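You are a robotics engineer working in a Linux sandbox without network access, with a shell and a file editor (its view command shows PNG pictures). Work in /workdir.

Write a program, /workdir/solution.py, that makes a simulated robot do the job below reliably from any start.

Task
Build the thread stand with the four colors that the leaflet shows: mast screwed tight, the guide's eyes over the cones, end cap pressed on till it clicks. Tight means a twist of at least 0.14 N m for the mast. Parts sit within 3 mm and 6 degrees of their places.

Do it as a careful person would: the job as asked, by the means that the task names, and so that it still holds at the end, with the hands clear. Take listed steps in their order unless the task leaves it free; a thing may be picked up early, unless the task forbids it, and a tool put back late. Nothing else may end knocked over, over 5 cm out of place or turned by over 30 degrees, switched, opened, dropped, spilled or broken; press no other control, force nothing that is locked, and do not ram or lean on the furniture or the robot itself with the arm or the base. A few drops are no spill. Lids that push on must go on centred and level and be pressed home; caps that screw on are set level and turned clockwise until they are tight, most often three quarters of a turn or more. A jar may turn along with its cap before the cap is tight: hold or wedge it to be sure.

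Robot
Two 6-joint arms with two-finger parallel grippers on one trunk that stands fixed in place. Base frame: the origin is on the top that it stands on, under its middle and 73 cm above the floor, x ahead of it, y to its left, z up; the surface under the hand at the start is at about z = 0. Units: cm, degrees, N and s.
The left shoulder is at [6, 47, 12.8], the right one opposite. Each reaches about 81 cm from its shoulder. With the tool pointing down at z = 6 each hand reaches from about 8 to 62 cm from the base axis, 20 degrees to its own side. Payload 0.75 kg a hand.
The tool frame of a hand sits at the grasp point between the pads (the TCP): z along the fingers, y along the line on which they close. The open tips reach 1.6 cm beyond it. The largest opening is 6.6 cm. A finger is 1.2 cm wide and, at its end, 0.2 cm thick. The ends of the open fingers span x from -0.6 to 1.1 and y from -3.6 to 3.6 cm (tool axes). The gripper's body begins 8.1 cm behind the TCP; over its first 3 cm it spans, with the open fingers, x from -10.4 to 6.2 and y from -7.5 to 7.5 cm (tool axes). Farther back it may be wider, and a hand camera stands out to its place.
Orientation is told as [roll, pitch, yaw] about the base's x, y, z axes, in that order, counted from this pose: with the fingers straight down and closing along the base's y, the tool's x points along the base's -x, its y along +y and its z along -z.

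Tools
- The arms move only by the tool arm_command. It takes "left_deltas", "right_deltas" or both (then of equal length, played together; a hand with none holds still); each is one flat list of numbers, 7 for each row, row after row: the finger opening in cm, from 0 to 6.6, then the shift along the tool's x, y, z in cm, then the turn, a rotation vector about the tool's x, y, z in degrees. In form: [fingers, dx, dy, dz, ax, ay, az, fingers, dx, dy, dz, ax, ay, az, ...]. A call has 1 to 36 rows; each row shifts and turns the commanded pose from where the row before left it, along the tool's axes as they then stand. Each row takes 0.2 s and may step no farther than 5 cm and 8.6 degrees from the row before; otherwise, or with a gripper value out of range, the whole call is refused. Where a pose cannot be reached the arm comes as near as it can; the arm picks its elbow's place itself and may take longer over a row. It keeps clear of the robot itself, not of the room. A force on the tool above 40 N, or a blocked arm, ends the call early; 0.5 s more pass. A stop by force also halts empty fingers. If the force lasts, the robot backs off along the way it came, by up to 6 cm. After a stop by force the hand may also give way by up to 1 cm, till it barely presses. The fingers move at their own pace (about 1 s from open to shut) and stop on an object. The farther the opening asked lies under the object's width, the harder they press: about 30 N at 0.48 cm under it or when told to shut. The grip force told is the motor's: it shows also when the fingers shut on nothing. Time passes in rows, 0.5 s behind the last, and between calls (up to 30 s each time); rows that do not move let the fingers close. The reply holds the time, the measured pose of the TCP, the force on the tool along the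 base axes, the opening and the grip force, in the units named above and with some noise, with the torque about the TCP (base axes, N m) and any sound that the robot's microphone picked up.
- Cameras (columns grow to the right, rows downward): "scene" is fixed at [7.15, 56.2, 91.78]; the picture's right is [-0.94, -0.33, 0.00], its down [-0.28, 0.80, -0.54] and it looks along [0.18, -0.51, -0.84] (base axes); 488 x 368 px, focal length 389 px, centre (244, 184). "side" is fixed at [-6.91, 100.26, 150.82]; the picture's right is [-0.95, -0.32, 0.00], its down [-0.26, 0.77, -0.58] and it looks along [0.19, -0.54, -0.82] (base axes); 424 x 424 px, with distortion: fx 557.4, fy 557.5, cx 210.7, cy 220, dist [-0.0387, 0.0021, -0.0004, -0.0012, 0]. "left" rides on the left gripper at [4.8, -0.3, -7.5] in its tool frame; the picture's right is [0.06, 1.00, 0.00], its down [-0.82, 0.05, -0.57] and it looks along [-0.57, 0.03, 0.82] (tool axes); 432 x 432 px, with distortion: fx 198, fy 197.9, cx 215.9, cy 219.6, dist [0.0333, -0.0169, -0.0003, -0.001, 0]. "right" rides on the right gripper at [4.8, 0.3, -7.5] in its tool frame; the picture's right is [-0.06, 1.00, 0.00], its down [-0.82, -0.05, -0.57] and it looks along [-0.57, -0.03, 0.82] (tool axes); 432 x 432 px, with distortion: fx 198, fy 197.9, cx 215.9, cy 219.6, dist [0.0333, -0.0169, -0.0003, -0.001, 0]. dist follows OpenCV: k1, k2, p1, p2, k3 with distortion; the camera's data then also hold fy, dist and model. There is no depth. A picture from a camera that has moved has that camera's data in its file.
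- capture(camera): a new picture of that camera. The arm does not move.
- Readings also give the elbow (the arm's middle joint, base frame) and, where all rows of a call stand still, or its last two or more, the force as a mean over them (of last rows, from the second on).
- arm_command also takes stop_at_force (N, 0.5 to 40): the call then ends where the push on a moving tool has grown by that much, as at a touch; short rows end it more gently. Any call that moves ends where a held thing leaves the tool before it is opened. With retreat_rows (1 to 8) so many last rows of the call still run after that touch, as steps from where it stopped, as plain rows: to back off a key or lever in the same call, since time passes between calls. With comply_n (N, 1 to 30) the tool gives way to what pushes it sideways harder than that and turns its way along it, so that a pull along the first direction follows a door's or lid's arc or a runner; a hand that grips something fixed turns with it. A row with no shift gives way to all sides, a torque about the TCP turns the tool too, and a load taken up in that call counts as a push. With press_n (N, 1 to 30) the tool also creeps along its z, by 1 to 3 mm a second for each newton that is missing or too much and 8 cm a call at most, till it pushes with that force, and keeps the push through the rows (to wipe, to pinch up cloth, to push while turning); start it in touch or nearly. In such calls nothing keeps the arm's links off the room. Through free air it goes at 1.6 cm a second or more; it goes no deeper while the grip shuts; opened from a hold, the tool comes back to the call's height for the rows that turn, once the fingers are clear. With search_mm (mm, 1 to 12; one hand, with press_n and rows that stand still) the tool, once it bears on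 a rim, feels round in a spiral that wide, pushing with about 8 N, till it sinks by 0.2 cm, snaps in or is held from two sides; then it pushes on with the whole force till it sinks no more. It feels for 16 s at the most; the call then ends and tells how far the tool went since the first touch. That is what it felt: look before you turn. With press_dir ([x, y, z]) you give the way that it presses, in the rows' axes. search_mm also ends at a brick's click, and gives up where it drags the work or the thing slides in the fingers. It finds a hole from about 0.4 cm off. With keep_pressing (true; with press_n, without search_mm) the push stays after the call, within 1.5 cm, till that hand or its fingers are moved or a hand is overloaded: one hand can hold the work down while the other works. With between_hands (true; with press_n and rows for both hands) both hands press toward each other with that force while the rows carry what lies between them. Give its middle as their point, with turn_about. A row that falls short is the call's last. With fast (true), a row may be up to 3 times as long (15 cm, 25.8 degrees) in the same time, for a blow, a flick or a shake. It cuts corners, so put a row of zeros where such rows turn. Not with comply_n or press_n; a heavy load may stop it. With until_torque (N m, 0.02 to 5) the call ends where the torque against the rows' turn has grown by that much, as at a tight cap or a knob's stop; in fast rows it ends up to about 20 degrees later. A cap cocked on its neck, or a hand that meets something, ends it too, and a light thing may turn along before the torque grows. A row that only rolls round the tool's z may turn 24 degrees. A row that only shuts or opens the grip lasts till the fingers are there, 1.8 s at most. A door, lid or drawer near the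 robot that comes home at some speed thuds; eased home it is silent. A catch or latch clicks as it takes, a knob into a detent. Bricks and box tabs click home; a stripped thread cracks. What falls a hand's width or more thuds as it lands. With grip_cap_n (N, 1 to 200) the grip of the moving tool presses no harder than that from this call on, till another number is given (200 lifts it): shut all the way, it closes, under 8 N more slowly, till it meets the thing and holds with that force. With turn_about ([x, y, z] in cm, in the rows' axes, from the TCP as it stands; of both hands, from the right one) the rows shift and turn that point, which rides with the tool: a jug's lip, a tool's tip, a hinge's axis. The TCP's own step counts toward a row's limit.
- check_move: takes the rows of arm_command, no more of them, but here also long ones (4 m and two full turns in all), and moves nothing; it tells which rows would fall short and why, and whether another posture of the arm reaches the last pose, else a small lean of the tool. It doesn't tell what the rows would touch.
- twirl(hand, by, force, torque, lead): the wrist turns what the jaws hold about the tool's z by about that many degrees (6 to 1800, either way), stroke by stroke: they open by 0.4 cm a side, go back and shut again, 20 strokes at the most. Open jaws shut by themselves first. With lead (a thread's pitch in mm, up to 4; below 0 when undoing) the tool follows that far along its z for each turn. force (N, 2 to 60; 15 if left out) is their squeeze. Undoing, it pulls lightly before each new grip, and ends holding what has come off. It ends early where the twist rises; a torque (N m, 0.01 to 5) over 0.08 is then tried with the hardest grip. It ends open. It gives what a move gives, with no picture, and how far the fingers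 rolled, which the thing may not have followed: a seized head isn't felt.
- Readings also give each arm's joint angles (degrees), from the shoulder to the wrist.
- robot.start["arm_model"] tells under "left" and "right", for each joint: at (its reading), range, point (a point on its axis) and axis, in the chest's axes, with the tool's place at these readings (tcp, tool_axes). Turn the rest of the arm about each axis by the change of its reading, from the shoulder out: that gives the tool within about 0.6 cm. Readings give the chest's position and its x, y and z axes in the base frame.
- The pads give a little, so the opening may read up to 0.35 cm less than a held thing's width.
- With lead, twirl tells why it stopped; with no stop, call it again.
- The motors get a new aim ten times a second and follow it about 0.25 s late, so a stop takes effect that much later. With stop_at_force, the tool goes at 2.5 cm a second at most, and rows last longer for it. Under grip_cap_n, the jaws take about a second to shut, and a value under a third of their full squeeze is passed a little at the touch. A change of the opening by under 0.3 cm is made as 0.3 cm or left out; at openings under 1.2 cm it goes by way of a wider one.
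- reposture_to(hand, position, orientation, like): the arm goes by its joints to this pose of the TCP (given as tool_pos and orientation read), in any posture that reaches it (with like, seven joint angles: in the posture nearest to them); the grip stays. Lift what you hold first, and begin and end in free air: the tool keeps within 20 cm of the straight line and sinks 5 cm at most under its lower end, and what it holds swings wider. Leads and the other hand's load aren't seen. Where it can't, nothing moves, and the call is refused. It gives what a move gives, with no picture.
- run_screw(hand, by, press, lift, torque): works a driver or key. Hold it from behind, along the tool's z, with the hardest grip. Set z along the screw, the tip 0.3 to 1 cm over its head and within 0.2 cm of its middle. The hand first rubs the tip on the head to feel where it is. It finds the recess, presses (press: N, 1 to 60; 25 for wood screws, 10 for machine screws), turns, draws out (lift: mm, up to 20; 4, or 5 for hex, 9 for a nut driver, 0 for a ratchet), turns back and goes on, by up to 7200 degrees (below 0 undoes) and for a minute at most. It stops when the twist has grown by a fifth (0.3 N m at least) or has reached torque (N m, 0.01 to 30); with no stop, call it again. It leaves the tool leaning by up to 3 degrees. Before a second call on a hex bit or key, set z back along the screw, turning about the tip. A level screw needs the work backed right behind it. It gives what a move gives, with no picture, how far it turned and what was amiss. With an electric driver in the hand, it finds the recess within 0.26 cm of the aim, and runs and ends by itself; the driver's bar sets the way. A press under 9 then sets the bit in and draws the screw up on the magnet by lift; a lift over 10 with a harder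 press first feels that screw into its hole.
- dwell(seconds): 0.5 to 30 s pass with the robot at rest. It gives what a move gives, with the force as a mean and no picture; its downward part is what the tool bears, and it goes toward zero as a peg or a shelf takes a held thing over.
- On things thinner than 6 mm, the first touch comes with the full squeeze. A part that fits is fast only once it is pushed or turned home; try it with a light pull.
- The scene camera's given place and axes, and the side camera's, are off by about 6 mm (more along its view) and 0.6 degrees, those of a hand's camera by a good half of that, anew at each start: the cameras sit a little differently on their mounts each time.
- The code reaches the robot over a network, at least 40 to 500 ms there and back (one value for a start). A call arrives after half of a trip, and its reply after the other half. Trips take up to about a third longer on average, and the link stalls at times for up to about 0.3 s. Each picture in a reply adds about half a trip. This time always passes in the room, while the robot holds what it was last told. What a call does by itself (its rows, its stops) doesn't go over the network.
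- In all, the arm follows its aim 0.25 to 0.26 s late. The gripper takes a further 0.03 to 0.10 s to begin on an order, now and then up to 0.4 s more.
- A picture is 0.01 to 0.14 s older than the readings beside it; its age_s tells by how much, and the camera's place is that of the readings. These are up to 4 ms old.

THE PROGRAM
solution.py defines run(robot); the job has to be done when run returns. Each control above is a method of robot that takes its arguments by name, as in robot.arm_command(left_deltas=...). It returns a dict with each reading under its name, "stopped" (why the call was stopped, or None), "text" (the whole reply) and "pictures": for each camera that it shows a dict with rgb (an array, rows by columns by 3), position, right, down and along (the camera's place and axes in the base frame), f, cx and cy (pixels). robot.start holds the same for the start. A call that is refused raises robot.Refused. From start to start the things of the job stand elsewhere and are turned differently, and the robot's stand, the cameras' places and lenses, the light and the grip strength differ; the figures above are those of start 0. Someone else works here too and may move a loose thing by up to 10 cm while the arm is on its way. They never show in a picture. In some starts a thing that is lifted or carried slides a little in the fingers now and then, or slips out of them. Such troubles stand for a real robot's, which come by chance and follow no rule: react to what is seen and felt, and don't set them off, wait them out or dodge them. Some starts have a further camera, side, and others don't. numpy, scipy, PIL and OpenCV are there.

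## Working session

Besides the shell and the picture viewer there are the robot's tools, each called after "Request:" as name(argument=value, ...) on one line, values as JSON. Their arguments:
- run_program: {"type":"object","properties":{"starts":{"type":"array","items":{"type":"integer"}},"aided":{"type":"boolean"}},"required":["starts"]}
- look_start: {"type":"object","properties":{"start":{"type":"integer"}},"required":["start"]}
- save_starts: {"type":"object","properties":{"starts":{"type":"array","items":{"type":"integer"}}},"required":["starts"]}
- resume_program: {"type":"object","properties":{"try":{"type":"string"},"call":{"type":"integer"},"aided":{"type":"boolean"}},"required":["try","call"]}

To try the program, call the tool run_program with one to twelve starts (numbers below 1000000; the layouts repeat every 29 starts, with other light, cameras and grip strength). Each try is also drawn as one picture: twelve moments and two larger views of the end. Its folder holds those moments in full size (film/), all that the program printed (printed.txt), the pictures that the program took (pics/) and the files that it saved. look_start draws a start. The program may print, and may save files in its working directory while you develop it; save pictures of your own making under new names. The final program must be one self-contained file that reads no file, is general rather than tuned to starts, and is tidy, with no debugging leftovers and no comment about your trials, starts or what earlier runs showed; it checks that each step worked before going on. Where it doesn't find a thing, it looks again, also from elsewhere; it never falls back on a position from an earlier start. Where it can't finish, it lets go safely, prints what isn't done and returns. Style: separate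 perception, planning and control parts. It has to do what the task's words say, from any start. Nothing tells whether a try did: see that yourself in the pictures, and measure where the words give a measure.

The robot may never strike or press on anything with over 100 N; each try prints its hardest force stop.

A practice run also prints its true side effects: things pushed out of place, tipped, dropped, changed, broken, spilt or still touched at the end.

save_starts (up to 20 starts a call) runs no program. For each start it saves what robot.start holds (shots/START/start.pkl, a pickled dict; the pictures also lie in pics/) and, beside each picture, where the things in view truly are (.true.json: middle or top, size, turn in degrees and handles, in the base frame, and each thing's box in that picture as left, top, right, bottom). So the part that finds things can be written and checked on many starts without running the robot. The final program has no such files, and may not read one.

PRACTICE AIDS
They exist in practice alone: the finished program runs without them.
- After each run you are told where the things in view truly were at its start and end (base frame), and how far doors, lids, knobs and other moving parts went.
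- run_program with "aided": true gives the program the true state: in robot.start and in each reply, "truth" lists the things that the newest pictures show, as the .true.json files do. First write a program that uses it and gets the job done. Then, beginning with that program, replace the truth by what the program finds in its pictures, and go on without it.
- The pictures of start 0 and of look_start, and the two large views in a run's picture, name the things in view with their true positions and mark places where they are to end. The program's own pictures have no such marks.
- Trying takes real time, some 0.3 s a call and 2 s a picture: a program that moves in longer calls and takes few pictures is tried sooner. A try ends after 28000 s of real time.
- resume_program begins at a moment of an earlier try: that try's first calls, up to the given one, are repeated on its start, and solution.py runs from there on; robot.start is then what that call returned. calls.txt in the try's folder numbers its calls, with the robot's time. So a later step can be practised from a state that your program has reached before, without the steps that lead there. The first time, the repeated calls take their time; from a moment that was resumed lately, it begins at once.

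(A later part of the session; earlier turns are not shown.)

```bash
cd /workdir && cat src/30_camera.py src/40_fit.py
```

```text
# ======================================================================================
# Perception: pictures and self-calibration
# ======================================================================================
BOARD_TOP = 0.9
BOARD_HALF = np.array([13.5, 45.0])
BOARD_COLOUR = np.array([76.0, 112.0, 93.0])
PAPER_WHITE = 205.0
BOARD_GRID = 5.08
BOARD_GRID_ORIGIN = np.array([2.16, 2.54])

# Balanced colour, how far its hue strays, and how much darker and lighter it gets (log scale).
MATERIALS = {
    "board": ((70, 104, 86), 0.07, 0.4, 0.2),
    "table": ((171, 163, 132), 0.04, 0.3, 0.2),
    "yellow": ((142, 109, 26), 0.25, 0.4, 0.3),
    "beige": ((134, 115, 82), 0.06, 0.3, 0.25),
    "red": ((111, 32, 26), 0.2, 0.4, 0.4),
    "blue": ((32, 44, 71), 0.12, 0.4, 0.3),
    "white": ((165, 163, 156), 0.05, 0.25, 0.4),
    "slate": ((60, 61, 63), 0.05, 0.25, 0.25),
    "black": ((28, 28, 27), 0.08, 0.8, 0.2),
}


def sample(image, uv):
    """Bilinear look-up of an image at an array of pixel positions."""
    flat = np.asarray(uv, np.float32).reshape(-1, 2)
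    count = len(flat)
    flat = np.vstack([flat, np.zeros((256 - count % 256, 2), np.float32)]).reshape(-1, 256, 2)
    values = cv2.remap(image, flat, None, cv2.INTER_LINEAR, borderMode=cv2.BORDER_REPLICATE)
    return values.reshape((-1,) + image.shape[2:])[:count].reshape(np.shape(uv)[:-1] + image.shape[2:])


def blur(image, sigma):
    return cv2.GaussianBlur(image, (0, 0), sigma)


def grow(mask, pixels):
    """A mask grown by so many pixels, or shrunk if the number is negative."""
    kernel = cv2.getStructuringElement(cv2.MORPH_ELLIPSE, (2 * abs(pixels) + 1,) * 2)
    return (cv2.dilate if pixels > 0 else cv2.erode)(mask.astype(np.uint8), kernel) > 0


def peak_offsets(score, offsets, curve=None):
    """For each row, where the score peaks (between samples) and how high."""
    curve = score if curve is None else curve
    k = np.clip(score.argmax(1), 1, score.shape[1] - 2)
    i = np.arange(len(k))
    a, b, c = curve[i, k - 1], curve[i, k], curve[i, k + 1]
    fine = np.clip(0.5 * (a - c) / np.minimum(a - 2 * b + c, -1e-9), -1, 1)
    return offsets[k] + fine * (offsets[1] - offsets[0]), score[i, k]


def material_odds(colour):
    """Likelihood of each material for balanced colours (an array that ends in r, g, b)."""
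    logs = np.log(np.asarray(colour, np.float32) + 10)
    redness, blueness = logs[..., 0] - logs[..., 1], logs[..., 2] - logs[..., 1]
    light = logs.mean(-1)
    odds = {}
    for name, (rgb, hue_spread, darker, lighter) in MATERIALS.items():
        r, g, b = (float(v) for v in np.log(np.array(rgb) + 10.0))
        off = light - (r + g + b) / 3
        cost = (((redness - (r - g)) ** 2 + (blueness - (b - g)) ** 2) / hue_spread ** 2
                + np.where(off < 0, off / darker, off / lighter) ** 2)
        odds[name] = (1 + cost / 5) ** -4 / (hue_spread * 10)
    total = sum(odds.values()) + 1e-4
    return {name: value / total for name, value in odds.items()}


class View:
    """One picture with its lens and its place. `pose` is the best estimate of the true place."""

    def __init__(self, picture, hand, q, tool, opening):
        self.rgb = np.asarray(picture["rgb"]).astype(np.float32)
        u, _, vt = np.linalg.svd(np.array([picture["right"], picture["down"], picture["along"]], float).T)
        self.read = self.pose = Pose(picture["position"], u @ vt)
        self.focal = np.array([picture["f"], picture.get("fy", picture["f"])], float)
        self.centre = np.array([picture["cx"], picture["cy"]], float) - 0.5
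        self.dist = np.array(picture.get("dist", np.zeros(5)), float)
        self.size = np.array(self.rgb.shape[1::-1])
        self.hand, self.q, self.opening = hand, q, opening
        self.read_tool = self.tool = tool
        self.cache = {}

    def _distort(self, xy):
        k1, k2, p1, p2, k3 = self.dist
        x, y = xy[..., 0], xy[..., 1]
        r2 = np.minimum(x * x + y * y, 2.8)
        k = 1 + r2 * (k1 + r2 * (k2 + r2 * k3))
        return np.stack([x * k + 2 * p1 * x * y + p2 * (r2 + 2 * x * x),
                         y * k + p1 * (r2 + 2 * y * y) + 2 * p2 * x * y], -1)

    def project(self, points):
        """Pixel positions of points; those behind the camera land far outside the picture."""
        local = self.pose.local(points)
        depth = local[..., 2:]
        uv = self._distort(local[..., :2] / np.maximum(depth, 0.5)) * self.focal + self.centre
        return np.where(depth > 0.5, np.clip(uv, -2000, 2000), -2000.0)

    def lens_rays(self, uv):
        seen = (np.asarray(uv, float) - self.centre) / self.focal
        xy = seen
        for _ in range(4):
            xy = xy + seen - self._distort(xy)
        return np.concatenate([xy, np.ones_like(xy[..., :1])], -1)

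    def rays(self, uv):
        return self.lens_rays(uv) @ self.pose.R.T

    def on_level(self, uv, z):
        rays = self.rays(uv)
        return self.pose.p + rays * ((z - self.pose.p[2]) / np.minimum(rays[..., 2:], -1e-3))

    def inside(self, uv, margin=1.0):
        return ((uv >= margin) & (uv <= self.size - 1 - margin)).all(-1)

    def green(self):
        if "green" not in self.cache:
            r, g, b = np.moveaxis(blur(self.rgb, 0.8) + 2, -1, 0)
            self.cache["green"] = grow(grow((g > 1.15 * r) & (g > 1.05 * b) & (g > 18), -1), 1)
        return self.cache["green"]

    def balance(self, gains):
        """Takes out exposure and colour cast by the board's green, or else with the gains given."""
        bare = grow(self.green(), -2)
        if bare.sum() > 1500:
            pixels = self.rgb[bare]
            lit = pixels[pixels[:, 1] >= np.percentile(pixels[:, 1], 40)]
            gains = BOARD_COLOUR / np.median(lit, axis=0)
        self.colour = (self.rgb * gains).astype(np.float32)
        return gains

    def tone(self):
        """The picture on a scale in which equal steps are about equally telling."""
        if "tone" not in self.cache:
            level = self.colour.mean(2, keepdims=True)
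            self.cache["tone"] = (0.5 * self.colour + 1.5 * (self.colour - level)) / 60.0
        return self.cache["tone"]

    def light(self):
        """For each pixel, how likely it shows a lit face and not a hole."""
        if "light" not in self.cache:
            self.cache["light"] = np.clip((self.colour[..., 0] - 60) / 70, 0, 1)
        return self.cache["light"]

    def share(self, *materials):
        """For each pixel, how likely it shows one of these materials."""
        if "materials" not in self.cache:
            self.cache["materials"] = material_odds(blur(self.colour, 0.7))
        if materials not in self.cache:
            self.cache[materials] = sum(self.cache["materials"][name] for name in materials)
        return self.cache[materials]


def board_rim_points(view):
    """Pixels where the green board meets the bare table, with their outward normals."""
    green = view.green()
    if green.sum() < 200:
        return np.zeros((0, 2)), np.zeros((0, 2))
    r, g, b = np.moveaxis(blur(view.colour, 0.8) + 2, -1, 0)
    tan = (r > 0.9 * g) & (r < 1.2 * g) & (b < 0.89 * g) & (b > 0.6 * g)
    table = (tan | (view.rgb.max(2) > 248)) & (g > 1.1 * np.median(g[green]))
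    soft = blur(green.astype(np.float32), 2.0)
    v, u = (index[::3] for index in np.nonzero(green & ~grow(green, -1)))
    uv = np.stack([u, v], 1).astype(float)
    normal = -unit(np.stack([cv2.Sobel(soft, cv2.CV_32F, 1, 0)[v, u], cv2.Sobel(soft, cv2.CV_32F, 0, 1)[v, u]], 1))

    def across(image, offsets):
        return sample(image.astype(np.float32), uv[:, None] + normal[:, None] * np.array(offsets)[:, None])

    keep = ((across(table, [4, 6, 8, 11]).mean(1) > 0.7) & (across(green, [-2, -4]).mean(1) > 0.7)
            & (across(green, range(5, 30, 2)).max(1) < 0.3) & view.inside(uv, 5))
    offsets = np.arange(-3, 3.01, 0.5)
    profile = across(blur(view.rgb[..., 0], 0.7), offsets)
    shift, _ = peak_offsets(profile[:, 2:] - profile[:, :-2], offsets[1:-1])
    return (uv + normal * shift[:, None])[keep], normal[keep]


def board_grid_points(view, board, reach):
    """Pixels on the board's printed grid near where it is expected: (pixels, axis, coordinate)."""
    pieces = []
    for axis in (0, 1):
        lines = BOARD_GRID_ORIGIN[axis] + BOARD_GRID * np.arange(-10, 10)
        along = np.arange(1.75 - BOARD_HALF[1 - axis], BOARD_HALF[1 - axis] - 1.2, 2.5)
        for line in lines[np.abs(lines) < BOARD_HALF[axis] - 0.8]:
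            pieces += [(line, s, 0, 0) if axis == 0 else (s, line, 0, 1) for s in along]
    pieces = np.array(pieces)
    middle = board(pieces[:, :3])
    near = view.inside(view.project(middle), 8) & (np.linalg.norm(middle - view.pose.p, axis=1) < 44)
    pieces, middle = pieces[near], middle[near]
    axis = pieces[:, 3].astype(int)
    if len(pieces) == 0:
        return np.zeros((0, 2)), axis, np.zeros(0)
    line = view.project(middle[:, None] + board.R.T[1 - axis][:, None] * np.linspace(-1.2, 1.2, 17)[:, None])
    normal = unit(line[:, -1] - line[:, 0]) @ np.array([[0.0, 1.0], [-1.0, 0.0]])
    offsets = np.arange(-reach - 3, reach + 3.01, 0.5)
    uv = line[:, None] + normal[:, None, None] * offsets[:, None, None]
    light = ndimage.gaussian_filter1d(sample(np.log(view.rgb.sum(2) + 12), uv).mean(2), 1.0, axis=1)
    bare = (sample(grow(view.green(), -1).astype(np.float32), uv) * view.inside(uv)).min(2)
    mid = light[:, 5:-5]
    ridge = mid - (light[:, 2:-8] + light[:, 8:-2]) / 2
    score = np.minimum(1.5 * ridge, 2 * np.minimum(mid - light[:, :-10], mid - light[:, 10:]))
    score *= ndimage.minimum_filter1d(bare, 11, axis=1)[:, 5:-5] > 0.5
    shift, strength = peak_offsets(score, offsets[5:-5], ridge)
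    keep = (strength > 0.012) & (np.abs(shift) < reach)
    return ((line[:, 8] + normal * shift[:, None])[keep], axis[keep], pieces[np.arange(len(axis)), axis][keep])


class Calibration:
    """Estimates each arm's joint offsets, sag and camera mount, and the board's place, from the
    board's rim and grid in the hand cameras' pictures."""
    ARM_MEAN = np.r_[np.zeros(12), 0.05, -0.35, -0.4, np.zeros(3)]
    ARM_SPREAD = np.r_[1.0, 0.8, 0.8, 2.5, 2.0, 3.5, [0.35] * 3, 0.35, 0.35, 0.5, 0.06, 0.15, 0.25, [0.08] * 3]
    PICTURE_SPREAD = np.r_[[0.05] * 3, [0.03] * 3]
    SIZE = len(ARM_MEAN)

    def __init__(self, chains):
        self.chains = chains
        self.slot = {hand: slice(i * self.SIZE, (i + 1) * self.SIZE) for i, hand in enumerate(chains)}
        self.x = np.r_[self.ARM_MEAN, self.ARM_MEAN, np.zeros(3)]
        self.mean = self.x.copy()
        self.info = np.diag(np.r_[self.ARM_SPREAD, self.ARM_SPREAD, 10.0, 10.0, 10.0] ** -2.0)

    @property
    def board(self):
        return flat_pose(self.x[-3], self.x[-2], BOARD_TOP, self.x[-1])

    def _terms(self, hand, q):
        """The joints' true angles less their readings at this posture, and what they depend on."""
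        tool, axes, points = self.chains[hand].forward(q)
        masses = [((points[1] + points[2]) / 2, 0.08), ((points[2] + points[4]) / 2, 0.07), (tool([-1, 0, -11]), 0.08)]
        load = np.zeros((6, 3))
        for k, j in enumerate((1, 2, 4)):
            load[j, k] = sum(m * cross(at - points[j], -UP) @ axes[j] for at, m in masses[k:])
        x = self.x[self.slot[hand]]
        return x[:6] + load @ x[12:15], tool, axes, points, load

    def offsets(self, hand, q):
        return self._terms(hand, q)[0]

    def shift(self, hand):
        return self.x[self.slot[hand]][15:18]

    def _predict(self, view):
        """Sets the view's place from the model; returns how its place on the board varies with x."""
        offsets, tool, axes, points, load = self._terms(view.hand, view.q)
        error = Chain.screws(axes, points, offsets)[0].shifted(self.shift(view.hand))
        x = self.x[self.slot[view.hand]]
        view.pose = error @ view.read.turned(tool.R @ x[6:9]).shifted(tool.R @ x[9:12])
        view.tool = error @ view.read_tool
        joints = Chain.jacobian(axes, points, view.read.p)
        basis = np.zeros((6, len(self.x)))
        basis[:, self.slot[view.hand]] = np.hstack([joints, np.kron(np.eye(2), tool.R), joints @ load, np.eye(6)[:, 3:]])
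        basis[3, -3] = basis[4, -2] = -1.0
        basis[:, -1:] = -Chain.jacobian(UP[None], self.board.p[None], view.pose.p)
        return basis

    def _lines(self, view, uv, axis, value):
        """Misfit in pixels of points that should lie on lines of the board, and its derivatives."""
        board = self.board
        rays = view.rays(uv)
        arm = rays * ((BOARD_TOP - view.pose.p[2]) / np.minimum(rays[:, 2:], -1e-3))
        normal = board.R.T[axis]
        slope = normal - UP * (np.sum(normal * rays, 1) / np.minimum(rays[:, 2], -1e-3))[:, None]
        pixel = np.linalg.norm((slope @ view.pose.R)[:, :2], axis=1) * (arm @ view.pose.axis) / view.focal[0]
        misfit = np.sum((view.pose.p + arm - board.p) * normal, 1) - value
        return misfit / pixel, np.hstack([np.radians(cross(arm, slope)), slope]) / pixel[:, None]

    def _evidence(self, view, scale, grid_reach):
        """Normal equations for the view's place from the rim and the grid. Things on the board make
        false rims inside it only, so while the fit is rough, what lies outside counts for more."""
        if "rim" not in view.cache:
            view.cache["rim"] = board_rim_points(view)
        uv, normal = view.cache["rim"]
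        at = self.board.local(view.on_level(uv, BOARD_TOP))
        out = self.board.local(view.on_level(uv + normal, BOARD_TOP)) - at
        axis = (np.abs(out[:, 1]) > np.abs(out[:, 0])).astype(int)
        i = np.arange(len(uv))
        value = np.sign(out[i, axis]) * (BOARD_HALF[axis] - 0.04)
        keep = (np.abs(at[i, axis] - value) < 7) & (np.linalg.norm(self.board(at) - view.pose.p, axis=1) < 60)
        sets = [(uv[keep], axis[keep], value[keep], 0.9, 3.0 if scale > 2 else 1.0)]
        if grid_reach:
            view.cache["grid"] = board_grid_points(view, self.board, grid_reach)
        if "grid" in view.cache:
            sets.append(view.cache["grid"] + (0.3, 1.0))
        H, g, misfits = np.zeros((6, 6)), np.zeros(6), []
        for uv, axis, value, noise, outside in sets:
            misfit, slope = self._lines(view, uv, axis, value)
            reach = scale * np.where(misfit * value > 0, outside, 1.0)
            weight = 1 / (1 + (misfit / reach) ** 2) ** 2 / max(noise, scale) ** 2
            H += slope.T @ (slope * weight[:, None])
            g += slope.T @ (misfit * weight)
            misfits.append(np.abs(misfit))
        view.misfit = np.concatenate(misfits)
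        return H, g

    def _step(self, views, scale, grid_reach=0):
        """One Gauss-Newton step; returns the information that the views and the prior hold."""
        info, pull = self.info.copy(), self.info @ (self.x - self.mean)
        for view in views:
            basis = self._predict(view)
            H, g = self._evidence(view, scale, grid_reach)
            soften = np.linalg.inv(np.eye(6) + H * self.PICTURE_SPREAD ** 2)
            info += basis.T @ soften @ H @ basis
            pull += basis.T @ soften @ g
        self.x = self.x - np.linalg.solve(info, pull)
        return info

    def _polish(self, view):
        self._predict(view)
        H, g = self._evidence(view, 0.6, 0)
        step = -np.linalg.solve(H + np.diag(self.PICTURE_SPREAD ** -2.0), g)
        nudge = view.pose.turned(step[:3]).shifted(step[3:]) @ view.pose.inverse()
        view.pose, view.tool = nudge @ view.pose, nudge @ view.tool

    def seed_board(self, views):
        """Places the board roughly, from the green that the views show."""
        points = []
        for view in views:
            self._predict(view)
            v, u = np.nonzero(grow(view.green(), -3)[::4, ::4])
            found = view.on_level(np.stack([u, v], 1) * 4.0, BOARD_TOP)
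            points.append(found[np.linalg.norm(found - view.pose.p, axis=1) < 55, :2])
        cells = np.unique(np.round(np.vstack(points)), axis=0)
        if len(cells) < 300:
            raise Trouble("the work board is not in sight")
        along = np.linalg.svd(cells - cells.mean(0), full_matrices=False)[2][0]
        frame = flat_pose(0, 0, 0, heading(along * np.sign(along[1])) - 90)
        low, high = np.percentile(cells @ frame.R[:2, :2], [1, 99], axis=0)
        self.x[-3:] = self.mean[-3:] = np.r_[frame.R[:2, :2] @ (low + high) / 2, frame.yaw]

    def solve(self, views):
        """Calibrates from scratch on a set of views; returns the share of their points that fit."""
        self.__init__(self.chains)
        self.seed_board(views)
        for view in views:
            view.cache.pop("grid", None)
        for scale, reach in ((40, 0), (20, 0), (10, 0), (5, 0), (3, 0), (1.5, 0), (2, 4), (1, 0), (0.7, 2), (0.6, 0)):
            info = self._step(views, scale, reach)
        self.info, self.mean = info, self.x.copy()
        for view in views:
            self._polish(view)
        return min(np.mean(np.concatenate([view.misfit for view in views if view.hand == hand]) < 1.2)
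                   for hand in self.chains)

    def add(self, view):
        """Places one more view and learns from it. A board that has slid is found again."""
        self._predict(view)
        self._evidence(view, 1.0, 0)
        if len(view.misfit) > 25 and np.percentile(view.misfit, 30) > 1.5:
            spread = np.linalg.inv(self.info)
            spread[-3:, -3:] += np.eye(3) * 4.0
            self.info = np.linalg.inv(spread)
            for scale in (12, 6, 3):
                self._step([view], scale)
        for scale, reach in ((1.5, 3), (0.8, 0), (0.6, 0)):
            info = self._step([view], scale, reach)
        self.info, self.mean = info, self.x.copy()
        self._polish(view)
# ======================================================================================
# Perception: fitting shapes to pictures
# ======================================================================================
QUARTER_TURN = np.array([[0.0, -1.0], [1.0, 0.0]])


def hulls_of(view, pieces):
    """Outlines of convex pieces in the undistorted picture: (corners, their points in space)."""
    found = []
    for points in pieces:
        local = view.pose.local(points)
        ahead = local[:, 2] > 0.7
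        if ahead.sum() >= 3:
            xy = local[ahead, :2] / local[ahead, 2:] * view.focal[0]
            order = cv2.convexHull(xy.astype(np.float32), returnPoints=False)[:, 0]
            if len(order) >= 3:
                found.append((xy[order], points[ahead][order]))
    return found


def covered(xy, corners, margin):
    """Which points lie in a convex outline grown by a margin (pixels)."""
    hit = ((xy > corners.min(0) - margin - 1) & (xy < corners.max(0) + margin + 1)).all(1)
    if hit.any():
        out = unit(np.roll(corners, -1, 0) - corners) @ QUARTER_TURN
        hit[hit] = (xy[hit] @ out.T - np.sum(corners * out, 1)).max(1) < margin
    return hit


def finger_hulls(view):
    if "fingers" not in view.cache:
        view.cache["fingers"] = hulls_of(view, [view.tool(p) for p in finger_shape(round(view.opening, 1)).pieces])
    return view.cache["fingers"]


def blockers(view, others, target=None):
    """Outlines of the fingers and of those other parts that may stand in front of a point."""
    limit = np.inf if target is None else np.linalg.norm(target - view.pose.p)
    pieces = [part.pose(piece) for part in others for piece in part.shape.solids
              if part.shape not in (BASE, PEG_BLOCK, LEAFLET)]
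    return finger_hulls(view) + hulls_of(view, [p for p in pieces if np.linalg.norm(p.mean(0) - view.pose.p) < limit])


def hidden(view, points, hulls, margin=3.0):
    """Which points lie outside the picture or behind one of these outlines."""
    local = view.pose.local(points)
    xy = local[:, :2] / np.maximum(local[:, 2:], 0.5) * view.focal[0]
    out = ~view.inside(view.project(points), 4)
    for corners, _ in hulls:
        out |= covered(xy, corners, margin)
    return out


def contour(view, pieces, in_front, masks=(), spacing=2.5, margin=3.0):
    """Points along the joint outline of convex pieces, with their outward normals in the picture.
    What lies behind the outlines `in_front`, or within those of the `masks`, is left out."""
    hulls = hulls_of(view, pieces)
    points, normals = [np.zeros((0, 3))], [np.zeros((0, 2))]
    for hull in hulls:
        corners, space = (np.vstack([loop, loop[:1]]) for loop in hull)
        length = np.r_[0, np.cumsum(np.minimum(np.linalg.norm(np.diff(corners, axis=0), axis=1), 400))]
        count = int(np.clip(length[-1] / spacing, 16, 240))
        at = np.interp((np.arange(count) + 0.5) * length[-1] / count, length, np.arange(len(length)))
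        edge = np.minimum(at.astype(int), len(corners) - 2)
        along = space[edge + 1] - space[edge]
        found = space[edge] + along * (at - edge)[:, None]
        normal = unit(view.project(found + 0.01 * unit(along)) - view.project(found)) @ QUARTER_TURN
        keep = ~hidden(view, found, in_front, margin) & (length[-1] > 20)
        local = view.pose.local(found)
        xy = local[:, :2] / local[:, 2:] * view.focal[0]
        for other, _ in hulls:
            keep &= ~covered(xy + normal, other, 0.0)
        for other, _ in masks:
            keep &= ~covered(xy, other, 1.0)
        points.append(found[keep])
        normals.append(normal[keep])
    return np.vstack(points), np.vstack(normals)


def find_edges(view, uv, normal, inside, reach):
    """Along each normal, the colour step that leaves the region `inside`, if one is given: (offset, quality)."""
    offsets = np.arange(-reach - 3, reach + 3.01, 0.5)
    tangent = normal @ QUARTER_TURN
    lines = uv[:, None, None] + normal[:, None, None] * offsets[:, None, None] + tangent[:, None, None] * np.array([[-1.0], [0.0], [1.0]])
    colour = ndimage.gaussian_filter1d(sample(view.tone(), lines).mean(2), 1.2, axis=1)
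    step = np.linalg.norm(colour[:, 7:-3] - colour[:, 3:-7], axis=2)
    score = np.sqrt(step) * 0.5
    if inside is not None:
        member = sample(inside, lines).mean(2)
        score *= np.maximum(member[:, :-10] + member[:, 1:-9] - member[:, 10:] - member[:, 9:-1], 0)
    score *= (step >= np.roll(step, 1, 1)) & (step >= np.roll(step, -1, 1))
    score *= 1 / (1 + (offsets[5:-5] / (1.5 * reach)) ** 2)
    shift, strength = peak_offsets(score, offsets[5:-5], step)
    return shift, np.clip(strength / 0.25, 0, 1) ** 2 * view.inside(uv + normal * shift[:, None], 3)


def outlines(view, shape, pose, in_front):
    """The edges that a shape should show: (points, normals, the region that they bound or None)."""
    def faces_camera(rim, facing):
        return (pose.R @ facing) @ unit(view.pose.p - pose(rim.mean(0))) > 0.3

    masks = hulls_of(view, [pose(piece) for piece in shape.plain])
    found = [contour(view, [pose(piece) for piece in shape.pieces], in_front, masks) + (view.share(*shape.materials),)]
    for rim, facing in shape.holes:
        if faces_camera(rim, facing):
            points, normals = contour(view, [pose(rim)], in_front)
            found.append((points, -normals, view.light()))
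    for rim, facing in shape.rims:
        if faces_camera(rim, facing):
            over = [pose(piece) for piece in shape.pieces + shape.plain if (piece @ facing).min() > rim[0] @ facing - 0.01]
            found.append(contour(view, [pose(rim)], in_front + hulls_of(view, over), (), 1.0, 1.0) + (None,))
    return [edges for edges in found if len(edges[0]) >= 6]


class Fit:
    """A fitted pose with the share of the outline that bears it out, how many points that is,
    and a grade that also counts how closely they do."""

    def __init__(self, pose, share=0.0, count=0, grade=0.0):
        self.pose, self.share, self.count, self.grade = pose, share, count, grade

    def holds(self, share=0.55, count=25):
        return self.share >= share and self.count >= count


def best_fit(fits):
    return max(fits, key=lambda fit: fit.grade)


def fit_pose(views, shape, prior, spread, others=(), reaches=(6, 3, 2), start=None):
    """Moves a shape until its outline lies on the edges in the pictures. `spread` is how far it
    may stray from the prior pose: turn (degrees) and shift (cm) along the base's axes."""
    pose, weights = start or prior, np.array(spread, float) ** -2.0
    target = None if shape is BASE else pose(shape.pieces[0].mean(0))
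    in_front = [blockers(view, others, target) for view in views]
    for reach in reaches:
        slopes, misfits, qualities = [], [], []
        for view, hulls in zip(views, in_front):
            for points, normal, inside in outlines(view, shape, pose, hulls):
                uv = view.project(points)
                offset, quality = find_edges(view, uv, normal, inside, reach)
                push = np.stack([np.sum((view.project(points + 0.01 * e) - uv) * normal, 1) for e in np.eye(3)], 1) / 0.01
                slopes.append(np.hstack([np.radians(cross(points - pose.p, push)), push]))
                misfits.append(offset)
                qualities.append(quality)
        if not slopes:
            return Fit(pose)
        slope, misfit, quality = np.vstack(slopes), np.concatenate(misfits), np.concatenate(qualities)
        strayed, step = np.r_[rotvec(pose.R @ prior.R.T), pose.p - prior.p], np.zeros(6)
        for scale in reach * np.array([1.0, 0.6, 0.4, 0.3, 0.25]):
            weight = quality / (1 + ((misfit - slope @ step) / scale) ** 2) ** 2 / max(scale, 1.0) ** 2
            step = np.linalg.solve(slope.T @ (slope * weight[:, None]) + np.diag(weights),
                                   slope.T @ (misfit * weight) - weights * strayed)
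        pose = pose.turned(step[:3]).shifted(step[3:])
    left = np.where(quality > 0.3, np.abs(misfit - slope @ step), np.inf)
    return Fit(pose, np.mean(left < 1.0), int(np.sum(left < 1.0)), np.mean(1 / (1 + (left / 0.7) ** 2)))
```

```bash
cd /workdir && cat src/50_find.py src/60_plan.py src/70_control.py
```

```text
# ======================================================================================
# Perception: finding things
# ======================================================================================
def ground_height(board, points):
    """Height of the board or the table under each point."""
    return BOARD_TOP * (np.abs(board.local(points)[..., :2]) < BOARD_HALF + 0.3).all(-1)


def clear_pixels(view, others=()):
    """Which pixels show neither the fingers nor one of these parts."""
    mask = np.ones(view.rgb.shape[:2], np.uint8)
    for corners, _ in blockers(view, others):
        sides = np.linspace(corners, np.roll(corners, -1, 0), 8, axis=1).reshape(-1, 2) / view.focal[0]
        outline = view.project(view.pose(np.c_[sides, np.ones(len(sides))]))
        cv2.fillPoly(mask, [np.round(outline).astype(np.int32)], 0)
    return grow(mask, -4)


class MaterialMap:
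    """For a grid of places at any height: how well the pictures agree that a material is there."""
    STEP = 0.7

    def __init__(self, views, low, high, others=()):
        self.views, self.clear = views, [clear_pixels(view, others) for view in views]
        self.grid = np.stack(np.meshgrid(*(np.arange(a, b, self.STEP) for a, b in zip(low, high)), indexing="ij"), -1)
        self.pixels, self.maps = {}, {}

    def _sights(self, z):
        if z not in self.pixels:
            points = np.dstack([self.grid, np.full(self.grid.shape[:2], z)])
            self.pixels[z] = []
            for view, clear in zip(self.views, self.clear):
                uv = view.project(points)
                u, v = np.moveaxis(np.clip(np.round(uv), 0, view.size - 1).astype(np.int16), -1, 0)
                far = np.linalg.norm(points - view.pose.p, axis=-1)
                weight = view.inside(uv) * clear[v, u] * np.clip(1.6 - far / 45, 0, 1)
                self.pixels[z].append((v, u, weight.astype(np.float32)))
        return self.pixels[z]

    def level(self, materials, z):
        key = (materials, round(z / self.STEP) * self.STEP)
        if key not in self.maps:
            sights = self._sights(key[1])
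            seen = sum(view.share(*materials)[v, u] * weight for view, (v, u, weight) in zip(self.views, sights))
            self.maps[key] = seen / (sum(weight for _, _, weight in sights) + 0.15)
        return self.maps[key]

    def match(self, materials, points):
        """For each place of the grid, the mean agreement at these points when shifted there."""
        total = np.zeros(self.grid.shape[:2], np.float32)
        for x, y, z in points:
            shift = np.array([[1, 0, -y / self.STEP], [0, 1, -x / self.STEP]])
            total += cv2.warpAffine(self.level(materials, z), shift, total.shape[::-1], flags=cv2.INTER_NEAREST)
        return total / len(points)


def rest_poses(shape):
    """The ways in which a shape can lie on level ground, with its middle over the origin."""
    for tilt in shape.rests:
        for yaw in [0] if shape.spins and tilt % 180 == 0 else range(0, 360, 20 if shape.spins else 6):
            turn = rot(UP * yaw) @ rot([0, tilt, 0])
            yield Pose(-np.r_[(turn @ shape.middle)[:2], (shape.corners @ turn[2]).min()], turn)


def guesses(chart, shape, floor):
    """The places of a shape, the likeliest first, each with its likeliest pose for each way to rest."""
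    skin = shape.skin[::len(shape.skin) // 70 + 1]
    poses, scores = list(rest_poses(shape)), []
    for pose in poses:
        points = pose(skin)
        around = np.vstack([points + 1.6 * way for way in np.vstack([ring(1.0, 0.0, count=6), UP])])
        around = around[shape.distances(pose.local(around), coloured=True) > 1.1]
        around = around[::len(around) // 40 + 1]
        score = np.zeros(floor.shape)
        for z in np.unique(floor[np.isfinite(floor)]):
            agreement = chart.match(shape.materials, points + UP * z) - 0.6 * chart.match(shape.materials, around + UP * z)
            score[floor == z] = agreement[floor == z]
        scores.append(score)
    scores = np.array(scores)
    kinds = np.array([(round(pose.tilt), heading(pose.R[:, 1])) for pose in poses])
    while scores.max() > 0.1:
        place = np.unravel_index(scores.argmax(), scores.shape)[1:]
        near = np.linalg.norm(chart.grid - chart.grid[place], axis=-1) < 3.5
        local, options = scores[:, near], []
        while local.max() > 0.55 * scores.max():
            k, i = np.unravel_index(local.argmax(), local.shape)
            options.append(poses[k].shifted(np.r_[chart.grid[near][i], floor[near][i]]))
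            local[(kinds[:, 0] == kinds[k, 0]) & (np.abs(wrap(kinds[:, 1] - kinds[k, 1])) < 70)] = -1
        scores[:, near] = -1
        yield options


def lies_level(shape, pose, board):
    """Whether a thing rests wholly on the board or wholly on the table, in one of its usual ways."""
    corners = pose(shape.corners)
    foot = corners[corners[:, 2] < corners[:, 2].min() + 0.7]
    ground = ground_height(board, np.vstack([foot + way for way in ring(0.4, 0.0, count=4)]))
    return (np.ptp(ground) == 0 and abs(corners[:, 2].min() - ground[0]) < 0.2
            and min(abs(pose.tilt - rest) for rest in shape.rests) < 3)


def rest_spread(shape, pose, board):
    """How far a resting thing may be from a guessed pose. On level ground it can't tilt or sink."""
    if not lies_level(shape, pose, board):
        tilt = 3 if shape is BASE else 12
        return tilt, tilt, 10, 1.0, 1.0, 0.5
    if 45 < pose.tilt < 135:
        return 0.3, 0.3, 15, 1.0, 1.0, 0.05
    return 0.05, 0.05, 0.05 if shape.spins else 5, 1.0, 1.0, 0.03


def fit_resting(views, shape, guessed, room):
    """The best fit of a loose thing from some guessed poses. On the board's rim it may be tipped outward."""
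    fits = []
    for pose in guessed:
        at = room.board.local(pose(shape.middle))[:2]
        outward = room.board.R[:, :2] @ (np.sign(at) * (np.abs(at) > BOARD_HALF - 2.5))
        tipped = shape.spins and outward.any() and not lies_level(shape, pose, room.board)
        for angle in (0, 15, 30) if tipped else (0,):
            start = pose.turned(cross(UP, unit(outward)) * angle, pose(shape.middle))
            fits.append(fit_pose(views, shape, start, rest_spread(shape, start, room.board), room.parts, (8, 5, 3, 2)))
            fits[-1].grade += 0.02 * (pose.tilt < 45)
    return best_fit(fits)


def nearest_views(views, point, count):
    """The views that show a point best."""
    point = np.asarray(point, float)
    seeing = [view for view in views if not hidden(view, point[None], finger_hulls(view), 0.0)[0]]
    return sorted(seeing, key=lambda view: np.linalg.norm(view.pose.p - point))[:count]


def free_floor(chart, room, shape):
    """For each place of a map, the height at which a thing could lie there; infinite where none can."""
    places = np.dstack([chart.grid, np.zeros(chart.grid.shape[:2])]).reshape(-1, 3)
    floor = ground_height(room.board, places)
    places[:, 2] = floor + 1.0
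    if shape is LEAFLET:
        floor[room.board.local(places)[:, 0] < BOARD_HALF[0]] = np.inf
    for foot in room.feet:
        floor[np.linalg.norm((places - foot)[:, :2], axis=1) < 13] = np.inf
    for part in room.parts:
        floor[part.shape.distances(part.pose.local(places)) < (2.0 if part.shape is LEAFLET else 0.7)] = np.inf
    return floor.reshape(chart.grid.shape[:2])


def find_parts(chart, room, shape, count):
    """Fits of up to `count` things of a shape that the room doesn't hold yet, the best first."""
    def is_new(pose):
        return all(flat_distance(pose(shape.middle), fit.pose(shape.middle)) > 3.5 for fit in fits)

    fits = []
    places = (options for options in guesses(chart, shape, free_floor(chart, room, shape)) if is_new(options[0]))
    for options in itertools.islice(places, count + 8):
        fit = fit_resting(nearest_views(chart.views, options[0](shape.skin.mean(0)), 7), shape, options, room)
        if fit.holds(0.62) and is_new(fit.pose):
            fits.append(fit)
        if sum(fit.share > 0.8 for fit in fits) >= count:
            break
    return sorted(fits, key=lambda fit: -fit.grade)[:count]


def read_colours(views, leaflet, others):
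    """The cone colour that the leaflet shows for each pin, or None if the views leave a doubt."""
    patch = np.array(list(itertools.product((-0.15, 0.15), (-0.4, 0.0, 0.4))))
    known = np.log(np.array([MATERIALS[colour][0] for colour in THREAD_COLOURS]) + 10.0)
    costs = []
    for cones, papers in zip(LEAFLET_CONES, LEAFLET_PAPER):
        seen = []
        for cone, paper, view in ((c, p, view) for c, p in zip(cones, papers) for view in views):
            points = leaflet(on_leaflet(np.array([cone, paper])[:, None] + patch))
            uv = view.project(points)
            size = np.linalg.norm(uv[0, 3] - uv[0, 0]) / 0.3
            if size > 2.5 and not hidden(view, points.reshape(-1, 3), blockers(view, others), 6.0).any():
                ink, white = sample(view.colour, uv).mean(1)
                seen.append((size, np.log(ink / white * PAPER_WHITE + 10)))
        if len(seen) < 2:
            return None
        off = np.median([colour for _, colour in sorted(seen, key=lambda s: -s[0])[:5]], axis=0) - known
        light = off.mean(1, keepdims=True)
        costs.append(np.sum(((off - light) / 0.08) ** 2, 1) + (light[:, 0] / 0.3) ** 2)
    orders = sorted((sum(cost[k] for cost, k in zip(costs, order)), order)
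                    for order in itertools.permutations(range(len(THREAD_COLOURS)), len(PINS)))
    return [THREAD_COLOURS[k] for k in orders[0][1]] if orders[1][0] > orders[0][0] + 10 else None
# ======================================================================================
# Planning: free paths and grasps
# ======================================================================================
SAFE_GAP = 1.5
EASY_POSTURE = np.array([[-150, 150], [-95, 64], [26, 170], [-130, 130], [14, 118], [-165, 165]])


def segment_distance(points, a, b):
    along = np.clip((points - a) @ (b - a) / ((b - a) @ (b - a)), 0, 1)
    return np.linalg.norm(points - a - along[:, None] * (b - a), axis=1).min(initial=99.0)


class Space:
    """The room as one arm meets it, with what that arm carries."""

    def __init__(self, arm, board, obstacles, opening, load=None):
        self.arm, self.board, self.obstacles, self.load = arm, board, obstacles, load
        self.tall = obstacles[obstacles[:, 2] > 9]
        self.fingers = finger_shape(round(opening, 1))

    def posture(self, pose):
        """Joint angles for a tool pose, or None where it isn't in easy reach."""
        q = self.arm.solve(pose)
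        if q is None or (q < EASY_POSTURE[:, 0]).any() or (q > EASY_POSTURE[:, 1]).any():
            return None
        return q

    def gap(self, q, low=False, loaded=True):
        """The least distance of arm and load from anything. Fingers may skim the ground if `low`."""
        tool, joints = self.arm.place(q)
        body, fingers = tool(HAND_BODY.corners), tool(self.fingers.corners)
        hand = np.vstack([body, fingers])
        on_board = self.board.local(hand)
        local = tool.local(self.obstacles)
        skim = (fingers[:, 2] - ground_height(self.board, fingers)).min()
        gaps = [HAND_BODY.distance(local), self.fingers.distance(local) + 0.6 * low,
                (body[:, 2] - ground_height(self.board, body)).min(), 6.0 if low and skim > 0 else skim,
                (BOARD_HALF[0] + 2.5 + 0.45 * hand[:, 2] - on_board[:, 0]).min(),
                np.maximum(hand[:, 0] - 7, np.minimum(np.abs(hand[:, 1]) - 12, 30 - hand[:, 2])).min(),
                flat_distance(tool.p, joints[1]) - 14, (68 - np.abs(hand[:, 1])).min(),
                segment_distance(self.tall, joints[3], joints[4]) - 4.5,
                segment_distance(self.tall, joints[2], joints[3]) - 3.5,
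                segment_distance(self.tall, joints[1], joints[2]) - 3.5]
        if self.load and loaded:
            pose = tool @ self.load.pose
            corners = pose(self.load.shape.corners)
            gaps += [self.load.shape.distance(pose.local(self.obstacles)),
                     (corners[:, 2] - ground_height(self.board, corners)).min()]
        return min(gaps)

    def cost(self, pose, rise):
        """How awkward it is to work at a tool pose and up to `rise` above it; infinite if it can't be."""
        path = [self.posture(pose.raised(height)) for height in np.linspace(rise, 0, int(rise / 3.5) + 2)]
        if any(q is None for q in path):
            return np.inf
        worst = 0.0
        for q in path[::-1]:
            gap = self.gap(q, low=True, loaded=False)
            if gap < 0.8:
                return np.inf
            strain = (max(0, 45 - q[2]) / 10) ** 2 + (q[3] / 45) ** 2 + (max(0, 30 - q[4]) / 8) ** 2 + (q[5] / 110) ** 2
            worst = max(worst, strain + max(0, 3 - gap) ** 2)
        return worst

    def best(self, poses, rise):
        """The least awkward of some tool poses: (cost, pose)."""
        return min(((self.cost(pose, rise), pose) for pose in poses), key=lambda option: option[0])

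    def line(self, start, goal):
        """Postures along a straight line between two tool poses, or None."""
        count = int(max(np.linalg.norm(goal.p - start.p), np.linalg.norm(rotvec(start.R.T @ goal.R)) / 4) / 1.5) + 2
        path = [self.arm.solve(start.toward(goal, share)) for share in np.linspace(0, 1, count)]
        return None if any(q is None for q in path) else np.array(path)

    def _length(self, a, b):
        return float(np.abs((b - a) * [0.9, 0.9, 0.7, 0.35, 0.4, 0.25]).max())

    def _sweep(self, corners):
        steps = [np.linspace(a, b, int(self._length(a, b) / 1.2) + 2)[1:] for a, b in zip(corners, corners[1:])]
        return np.vstack([corners[0]] + steps)

    def _lifted(self, q, height):
        """This posture with the hand raised, and drawn in toward the shoulder as far as needed."""
        pose = self.arm.place(q)[0]
        inward = unit((self.arm.chain.shoulder - pose.p) * [1, 1, 0])
        options = (self.posture(pose.raised(height).shifted(inward * back)) for back in range(0, 18, 3))
        return next((found for found in options if found is not None), None) if height else q

    def route(self, start, goal):
        """A free path between two postures, by way of raised and side-stepped ones where needed."""
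        ends = [min(SAFE_GAP, self.gap(q)) - 0.15 for q in (start, goal)]
        ups, downs = ([q for q in (self._lifted(end, height) for height in (0, 4, 8, 13, 19, 26)) if q is not None]
                      for end in (start, goal))
        plans = []
        for up, down in itertools.product(ups, downs):
            plans.append([start, up, down, goal])
            for waist, elbow in ((0, 30), (-18, 0), (18, 0), (0, -20), (-18, 30), (18, 30)):
                middle = (up + down) / 2 + [waist, -0.6 * elbow, elbow, 0, -0.4 * elbow, waist]
                if (middle > EASY_POSTURE[:, 0]).all() and (middle < EASY_POSTURE[:, 1]).all():
                    plans.append([start, up, middle, down, goal])
        plans.sort(key=lambda plan: sum(self._length(a, b) for a, b in zip(plan, plan[1:])) + 6 * len(plan))

        @functools.lru_cache(maxsize=None)
        def free(a, b):
            for q in np.random.default_rng(0).permutation(self._sweep([np.array(a), np.array(b)])):
                need = min(SAFE_GAP, ends[0] + 0.15 * self._length(start, q), ends[1] + 0.15 * self._length(q, goal))
                if self.gap(q) < need:
                    return False
            return True

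        for plan in plans:
            if all(free(tuple(a), tuple(b)) for a, b in zip(plan, plan[1:])):
                return self._sweep(plan)
        return None
# ======================================================================================
# Control: moving soft arms accurately
# ======================================================================================
class Arm:
    """One arm. Its joints trail their commands by a sag and by a play that follows the last move."""
    SAG = np.array([0.0, -0.88, -0.45, 0.0, 0.0, 0.0])
    PLAY = np.array([0.18, 0.7, 0.45, 0.13, 0.2, 0.15])

    def __init__(self, hand, calibration):
        self.hand, self.calibration, self.chain = hand, calibration, calibration.chains[hand]
        self.play, self.way = self.PLAY.copy(), np.zeros(6)
        self.grip, self.load, self.aim = FULL_OPENING, None, None

    def note(self, reply):
        turn = Rotation.from_euler("xyz", reply[self.hand + "_orientation"], degrees=True).as_matrix()
        self.read = Pose(reply[self.hand + "_tool_pos"], turn @ TOOL_DOWN)
        self.opening = reply[self.hand + "_opening"]
        self.force = np.array(reply[self.hand + "_contact_force"])
        self.torque = np.array(reply[self.hand + "_torque"])
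        joints, finer = np.array(reply[self.hand + "_joint angles"])[Chain.JOINTS], self.chain.inverse(self.read)
        self.read_q = finer if finer is not None and np.abs(finer - joints).max() < 2 else joints

    def resume(self):
        """Takes the command to be where a free arm's would be."""
        self.aim = self.read_q + self.SAG + self.way * self.play

    @property
    def q(self):
        return self.read_q + self.calibration.offsets(self.hand, self.read_q)

    @property
    def pose(self):
        return self.place(self.q)[0]

    def place(self, q):
        """The true tool pose and a point on each joint's axis, for true joint angles."""
        tool, _, joints = self.chain.forward(q)
        return tool.shifted(self.calibration.shift(self.hand)), joints

    def solve(self, pose):
        return self.chain.inverse(pose.shifted(-self.calibration.shift(self.hand)))

    def cloud(self):
        tool, joints = self.place(self.q)
        links = np.vstack([np.linspace(joints[1], joints[2], 12), np.linspace(joints[2], joints[4], 12)])
        hand = np.vstack([HAND_BODY.cloud[::5], finger_shape(round(self.opening, 1)).cloud[::3]])
        return np.vstack([tool(hand)] + [links + 4 * side for side in np.vstack([np.eye(3), -np.eye(3)])])

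    def paced(self, path, speed):
        """The path cut into rows of at most `speed` cm, with a gentle start and end."""
        poses = [self.chain.forward(q)[0] for q in path]
        length = np.r_[0, np.cumsum([max(np.linalg.norm(b.p - a.p), 0.55 * np.linalg.norm(rotvec(a.R.T @ b.R)), 1e-6)
                                     for a, b in zip(poses, poses[1:])])]
        steps = next(s for s in (np.minimum(np.minimum(np.arange(1, n + 1), np.arange(n, 0, -1) - 0.4) / 2.5, 1)
                                 for n in itertools.count(1)) if speed * s.sum() >= length[-1])
        at = np.cumsum(steps) / steps.sum() * length[-1]
        return np.stack([np.interp(at, length, path[:, j]) for j in range(6)], 1)

    def rows(self, postures):
        """The rows that take the arm through these true postures."""
        rows, last, pose = [], self.q, self.chain.forward(self.aim)[0]
        for q in postures:
            self.way = np.where(np.abs(q - last) > 0.02, np.sign(q - last), self.way)
            last = np.where(np.abs(q - last) > 0.02, q, last)
            offsets = self.calibration.offsets(self.hand, q - self.calibration.offsets(self.hand, q))
            self.aim = q - offsets + self.SAG + self.way * self.play
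            goal = self.chain.forward(self.aim)[0]
            count = int(max(np.linalg.norm(goal.p - pose.p) / 4.9, np.linalg.norm(rotvec(pose.R.T @ goal.R)) / 8.5)) + 1
            for k in range(count):
                step = pose.toward(goal, k / count).inverse() @ pose.toward(goal, (k + 1) / count)
                rows.append([self.grip, *step.p, *rotvec(step.R)])
            pose = goal
        return rows

    def roll_rows(self, angle, step=23.5):
        """The rows that turn the last joint alone to this reading."""
        turn = (angle - self.aim[5]) * np.sign(self.chain.axes[5] @ self.chain.tool.axis)
        count = int(abs(turn) / step) + 1
        self.aim[5] = angle
        return [[self.grip, 0, 0, 0, 0, 0, turn / count]] * count

    def still(self, count=1):
        return [[self.grip, 0, 0, 0, 0, 0, 0]] * count


class Hands:
    """Both arms and their cameras."""

    def __init__(self, robot):
        self.robot = robot
        self.calibration = Calibration({hand: Chain(robot.start, hand) for hand in ("left", "right")})
        self.arms = self.left, self.right = [Arm(hand, self.calibration) for hand in ("left", "right")]
        self.gains = {hand: np.ones(3) for hand in ("left", "right")}
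        self.note(robot.start)
        for arm in self.arms:
            arm.resume()

    def other(self, arm):
        return self.right if arm is self.left else self.left

    def note(self, reply):
        self.reply = reply
        for arm in self.arms:
            arm.note(reply)
        return reply

    def send(self, rows, **options):
        """Plays rows for one or both arms; tells why the robot stopped short, if it did."""
        count = max(len(own) for own in rows.values())
        rows = {arm: own + arm.still(count - len(own)) for arm, own in rows.items()}
        for first in range(0, count, 36):
            deltas = {arm.hand + "_deltas": [float(v) for row in own[first:first + 36] for v in row]
                      for arm, own in rows.items()}
            stopped = self.note(self.robot.arm_command(**deltas, **options))["stopped"]
            if stopped:
                for arm in rows:
                    arm.way, arm.aim = np.zeros(6), arm.read_q.copy()
                return stopped
        return None

    def follow(self, paths, speed=3.5, free=True, **options):
        """Moves arms along paths of true postures. `free` tells that nothing is in the way."""
        ways = {arm: arm.way for arm in paths}
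        stopped = self.send({arm: arm.rows(arm.paced(path, speed)) for arm, path in paths.items()}, **options)
        if free and not stopped:
            for arm, path in paths.items():
                turned = (ways[arm] * arm.way < 0) & (np.abs(path[-1] - path[0]) > 1.5)
                lesson = np.clip((path[-1] - arm.q) * arm.way, -0.5, 0.5) * turned
                arm.play = np.clip(arm.play + 0.06 * lesson, 0.6 * arm.PLAY, 1.8 * arm.PLAY)
                arm.resume()
        return stopped

    def set_grip(self, arm, opening, **options):
        arm.grip = float(np.clip(opening, 0, FULL_OPENING))
        self.send({arm: arm.still(2)}, **options)

    def relax(self, arm):
        """Takes out of the command whatever pushes on the work, so that nothing springs on release."""
        arm.way = np.zeros(6)
        self.send({arm: arm.rows([arm.q]) + arm.still()})

    def nudge(self, arm, pose, point, free=True):
        """A small step that brings a point of the tool to where `pose` has it. Big joints that
        would have to turn back a little stay put, and the wrist makes up for them."""
        q, goal = arm.q, arm.solve(pose)
        if goal is None:
            raise Trouble("a place is out of reach")
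        step = goal - q
        stuck = (step * arm.way < 0) & (np.abs(step) < [0.08, 0.35, 0.35, 0, 0, 0.5])
        if stuck.any():
            tool, axes, joints = arm.chain.forward(q)
            slope = Chain.jacobian(axes, joints, tool(point)) * np.array([0.02, 0.02, 0.02, 1, 1, 0.15])[:, None]
            rest = slope[:, ~stuck]
            step[~stuck] += np.linalg.solve(rest.T @ rest + 1e-3 * np.eye(rest.shape[1]),
                                            rest.T @ slope[:, stuck] @ step[stuck])
            step[stuck] = 0
        return self.follow({arm: np.array([q, q + step])}, 2.0, free)

    def picture(self, arm):
        picture = self.robot.capture(camera=arm.hand)["pictures"][arm.hand]
        view = View(picture, arm.hand, arm.read_q, arm.read, arm.opening)
        self.gains[arm.hand] = view.balance(self.gains[arm.hand])
        return view

    def look(self, arm):
        view = self.picture(arm)
        self.calibration.add(view)
        return view
```

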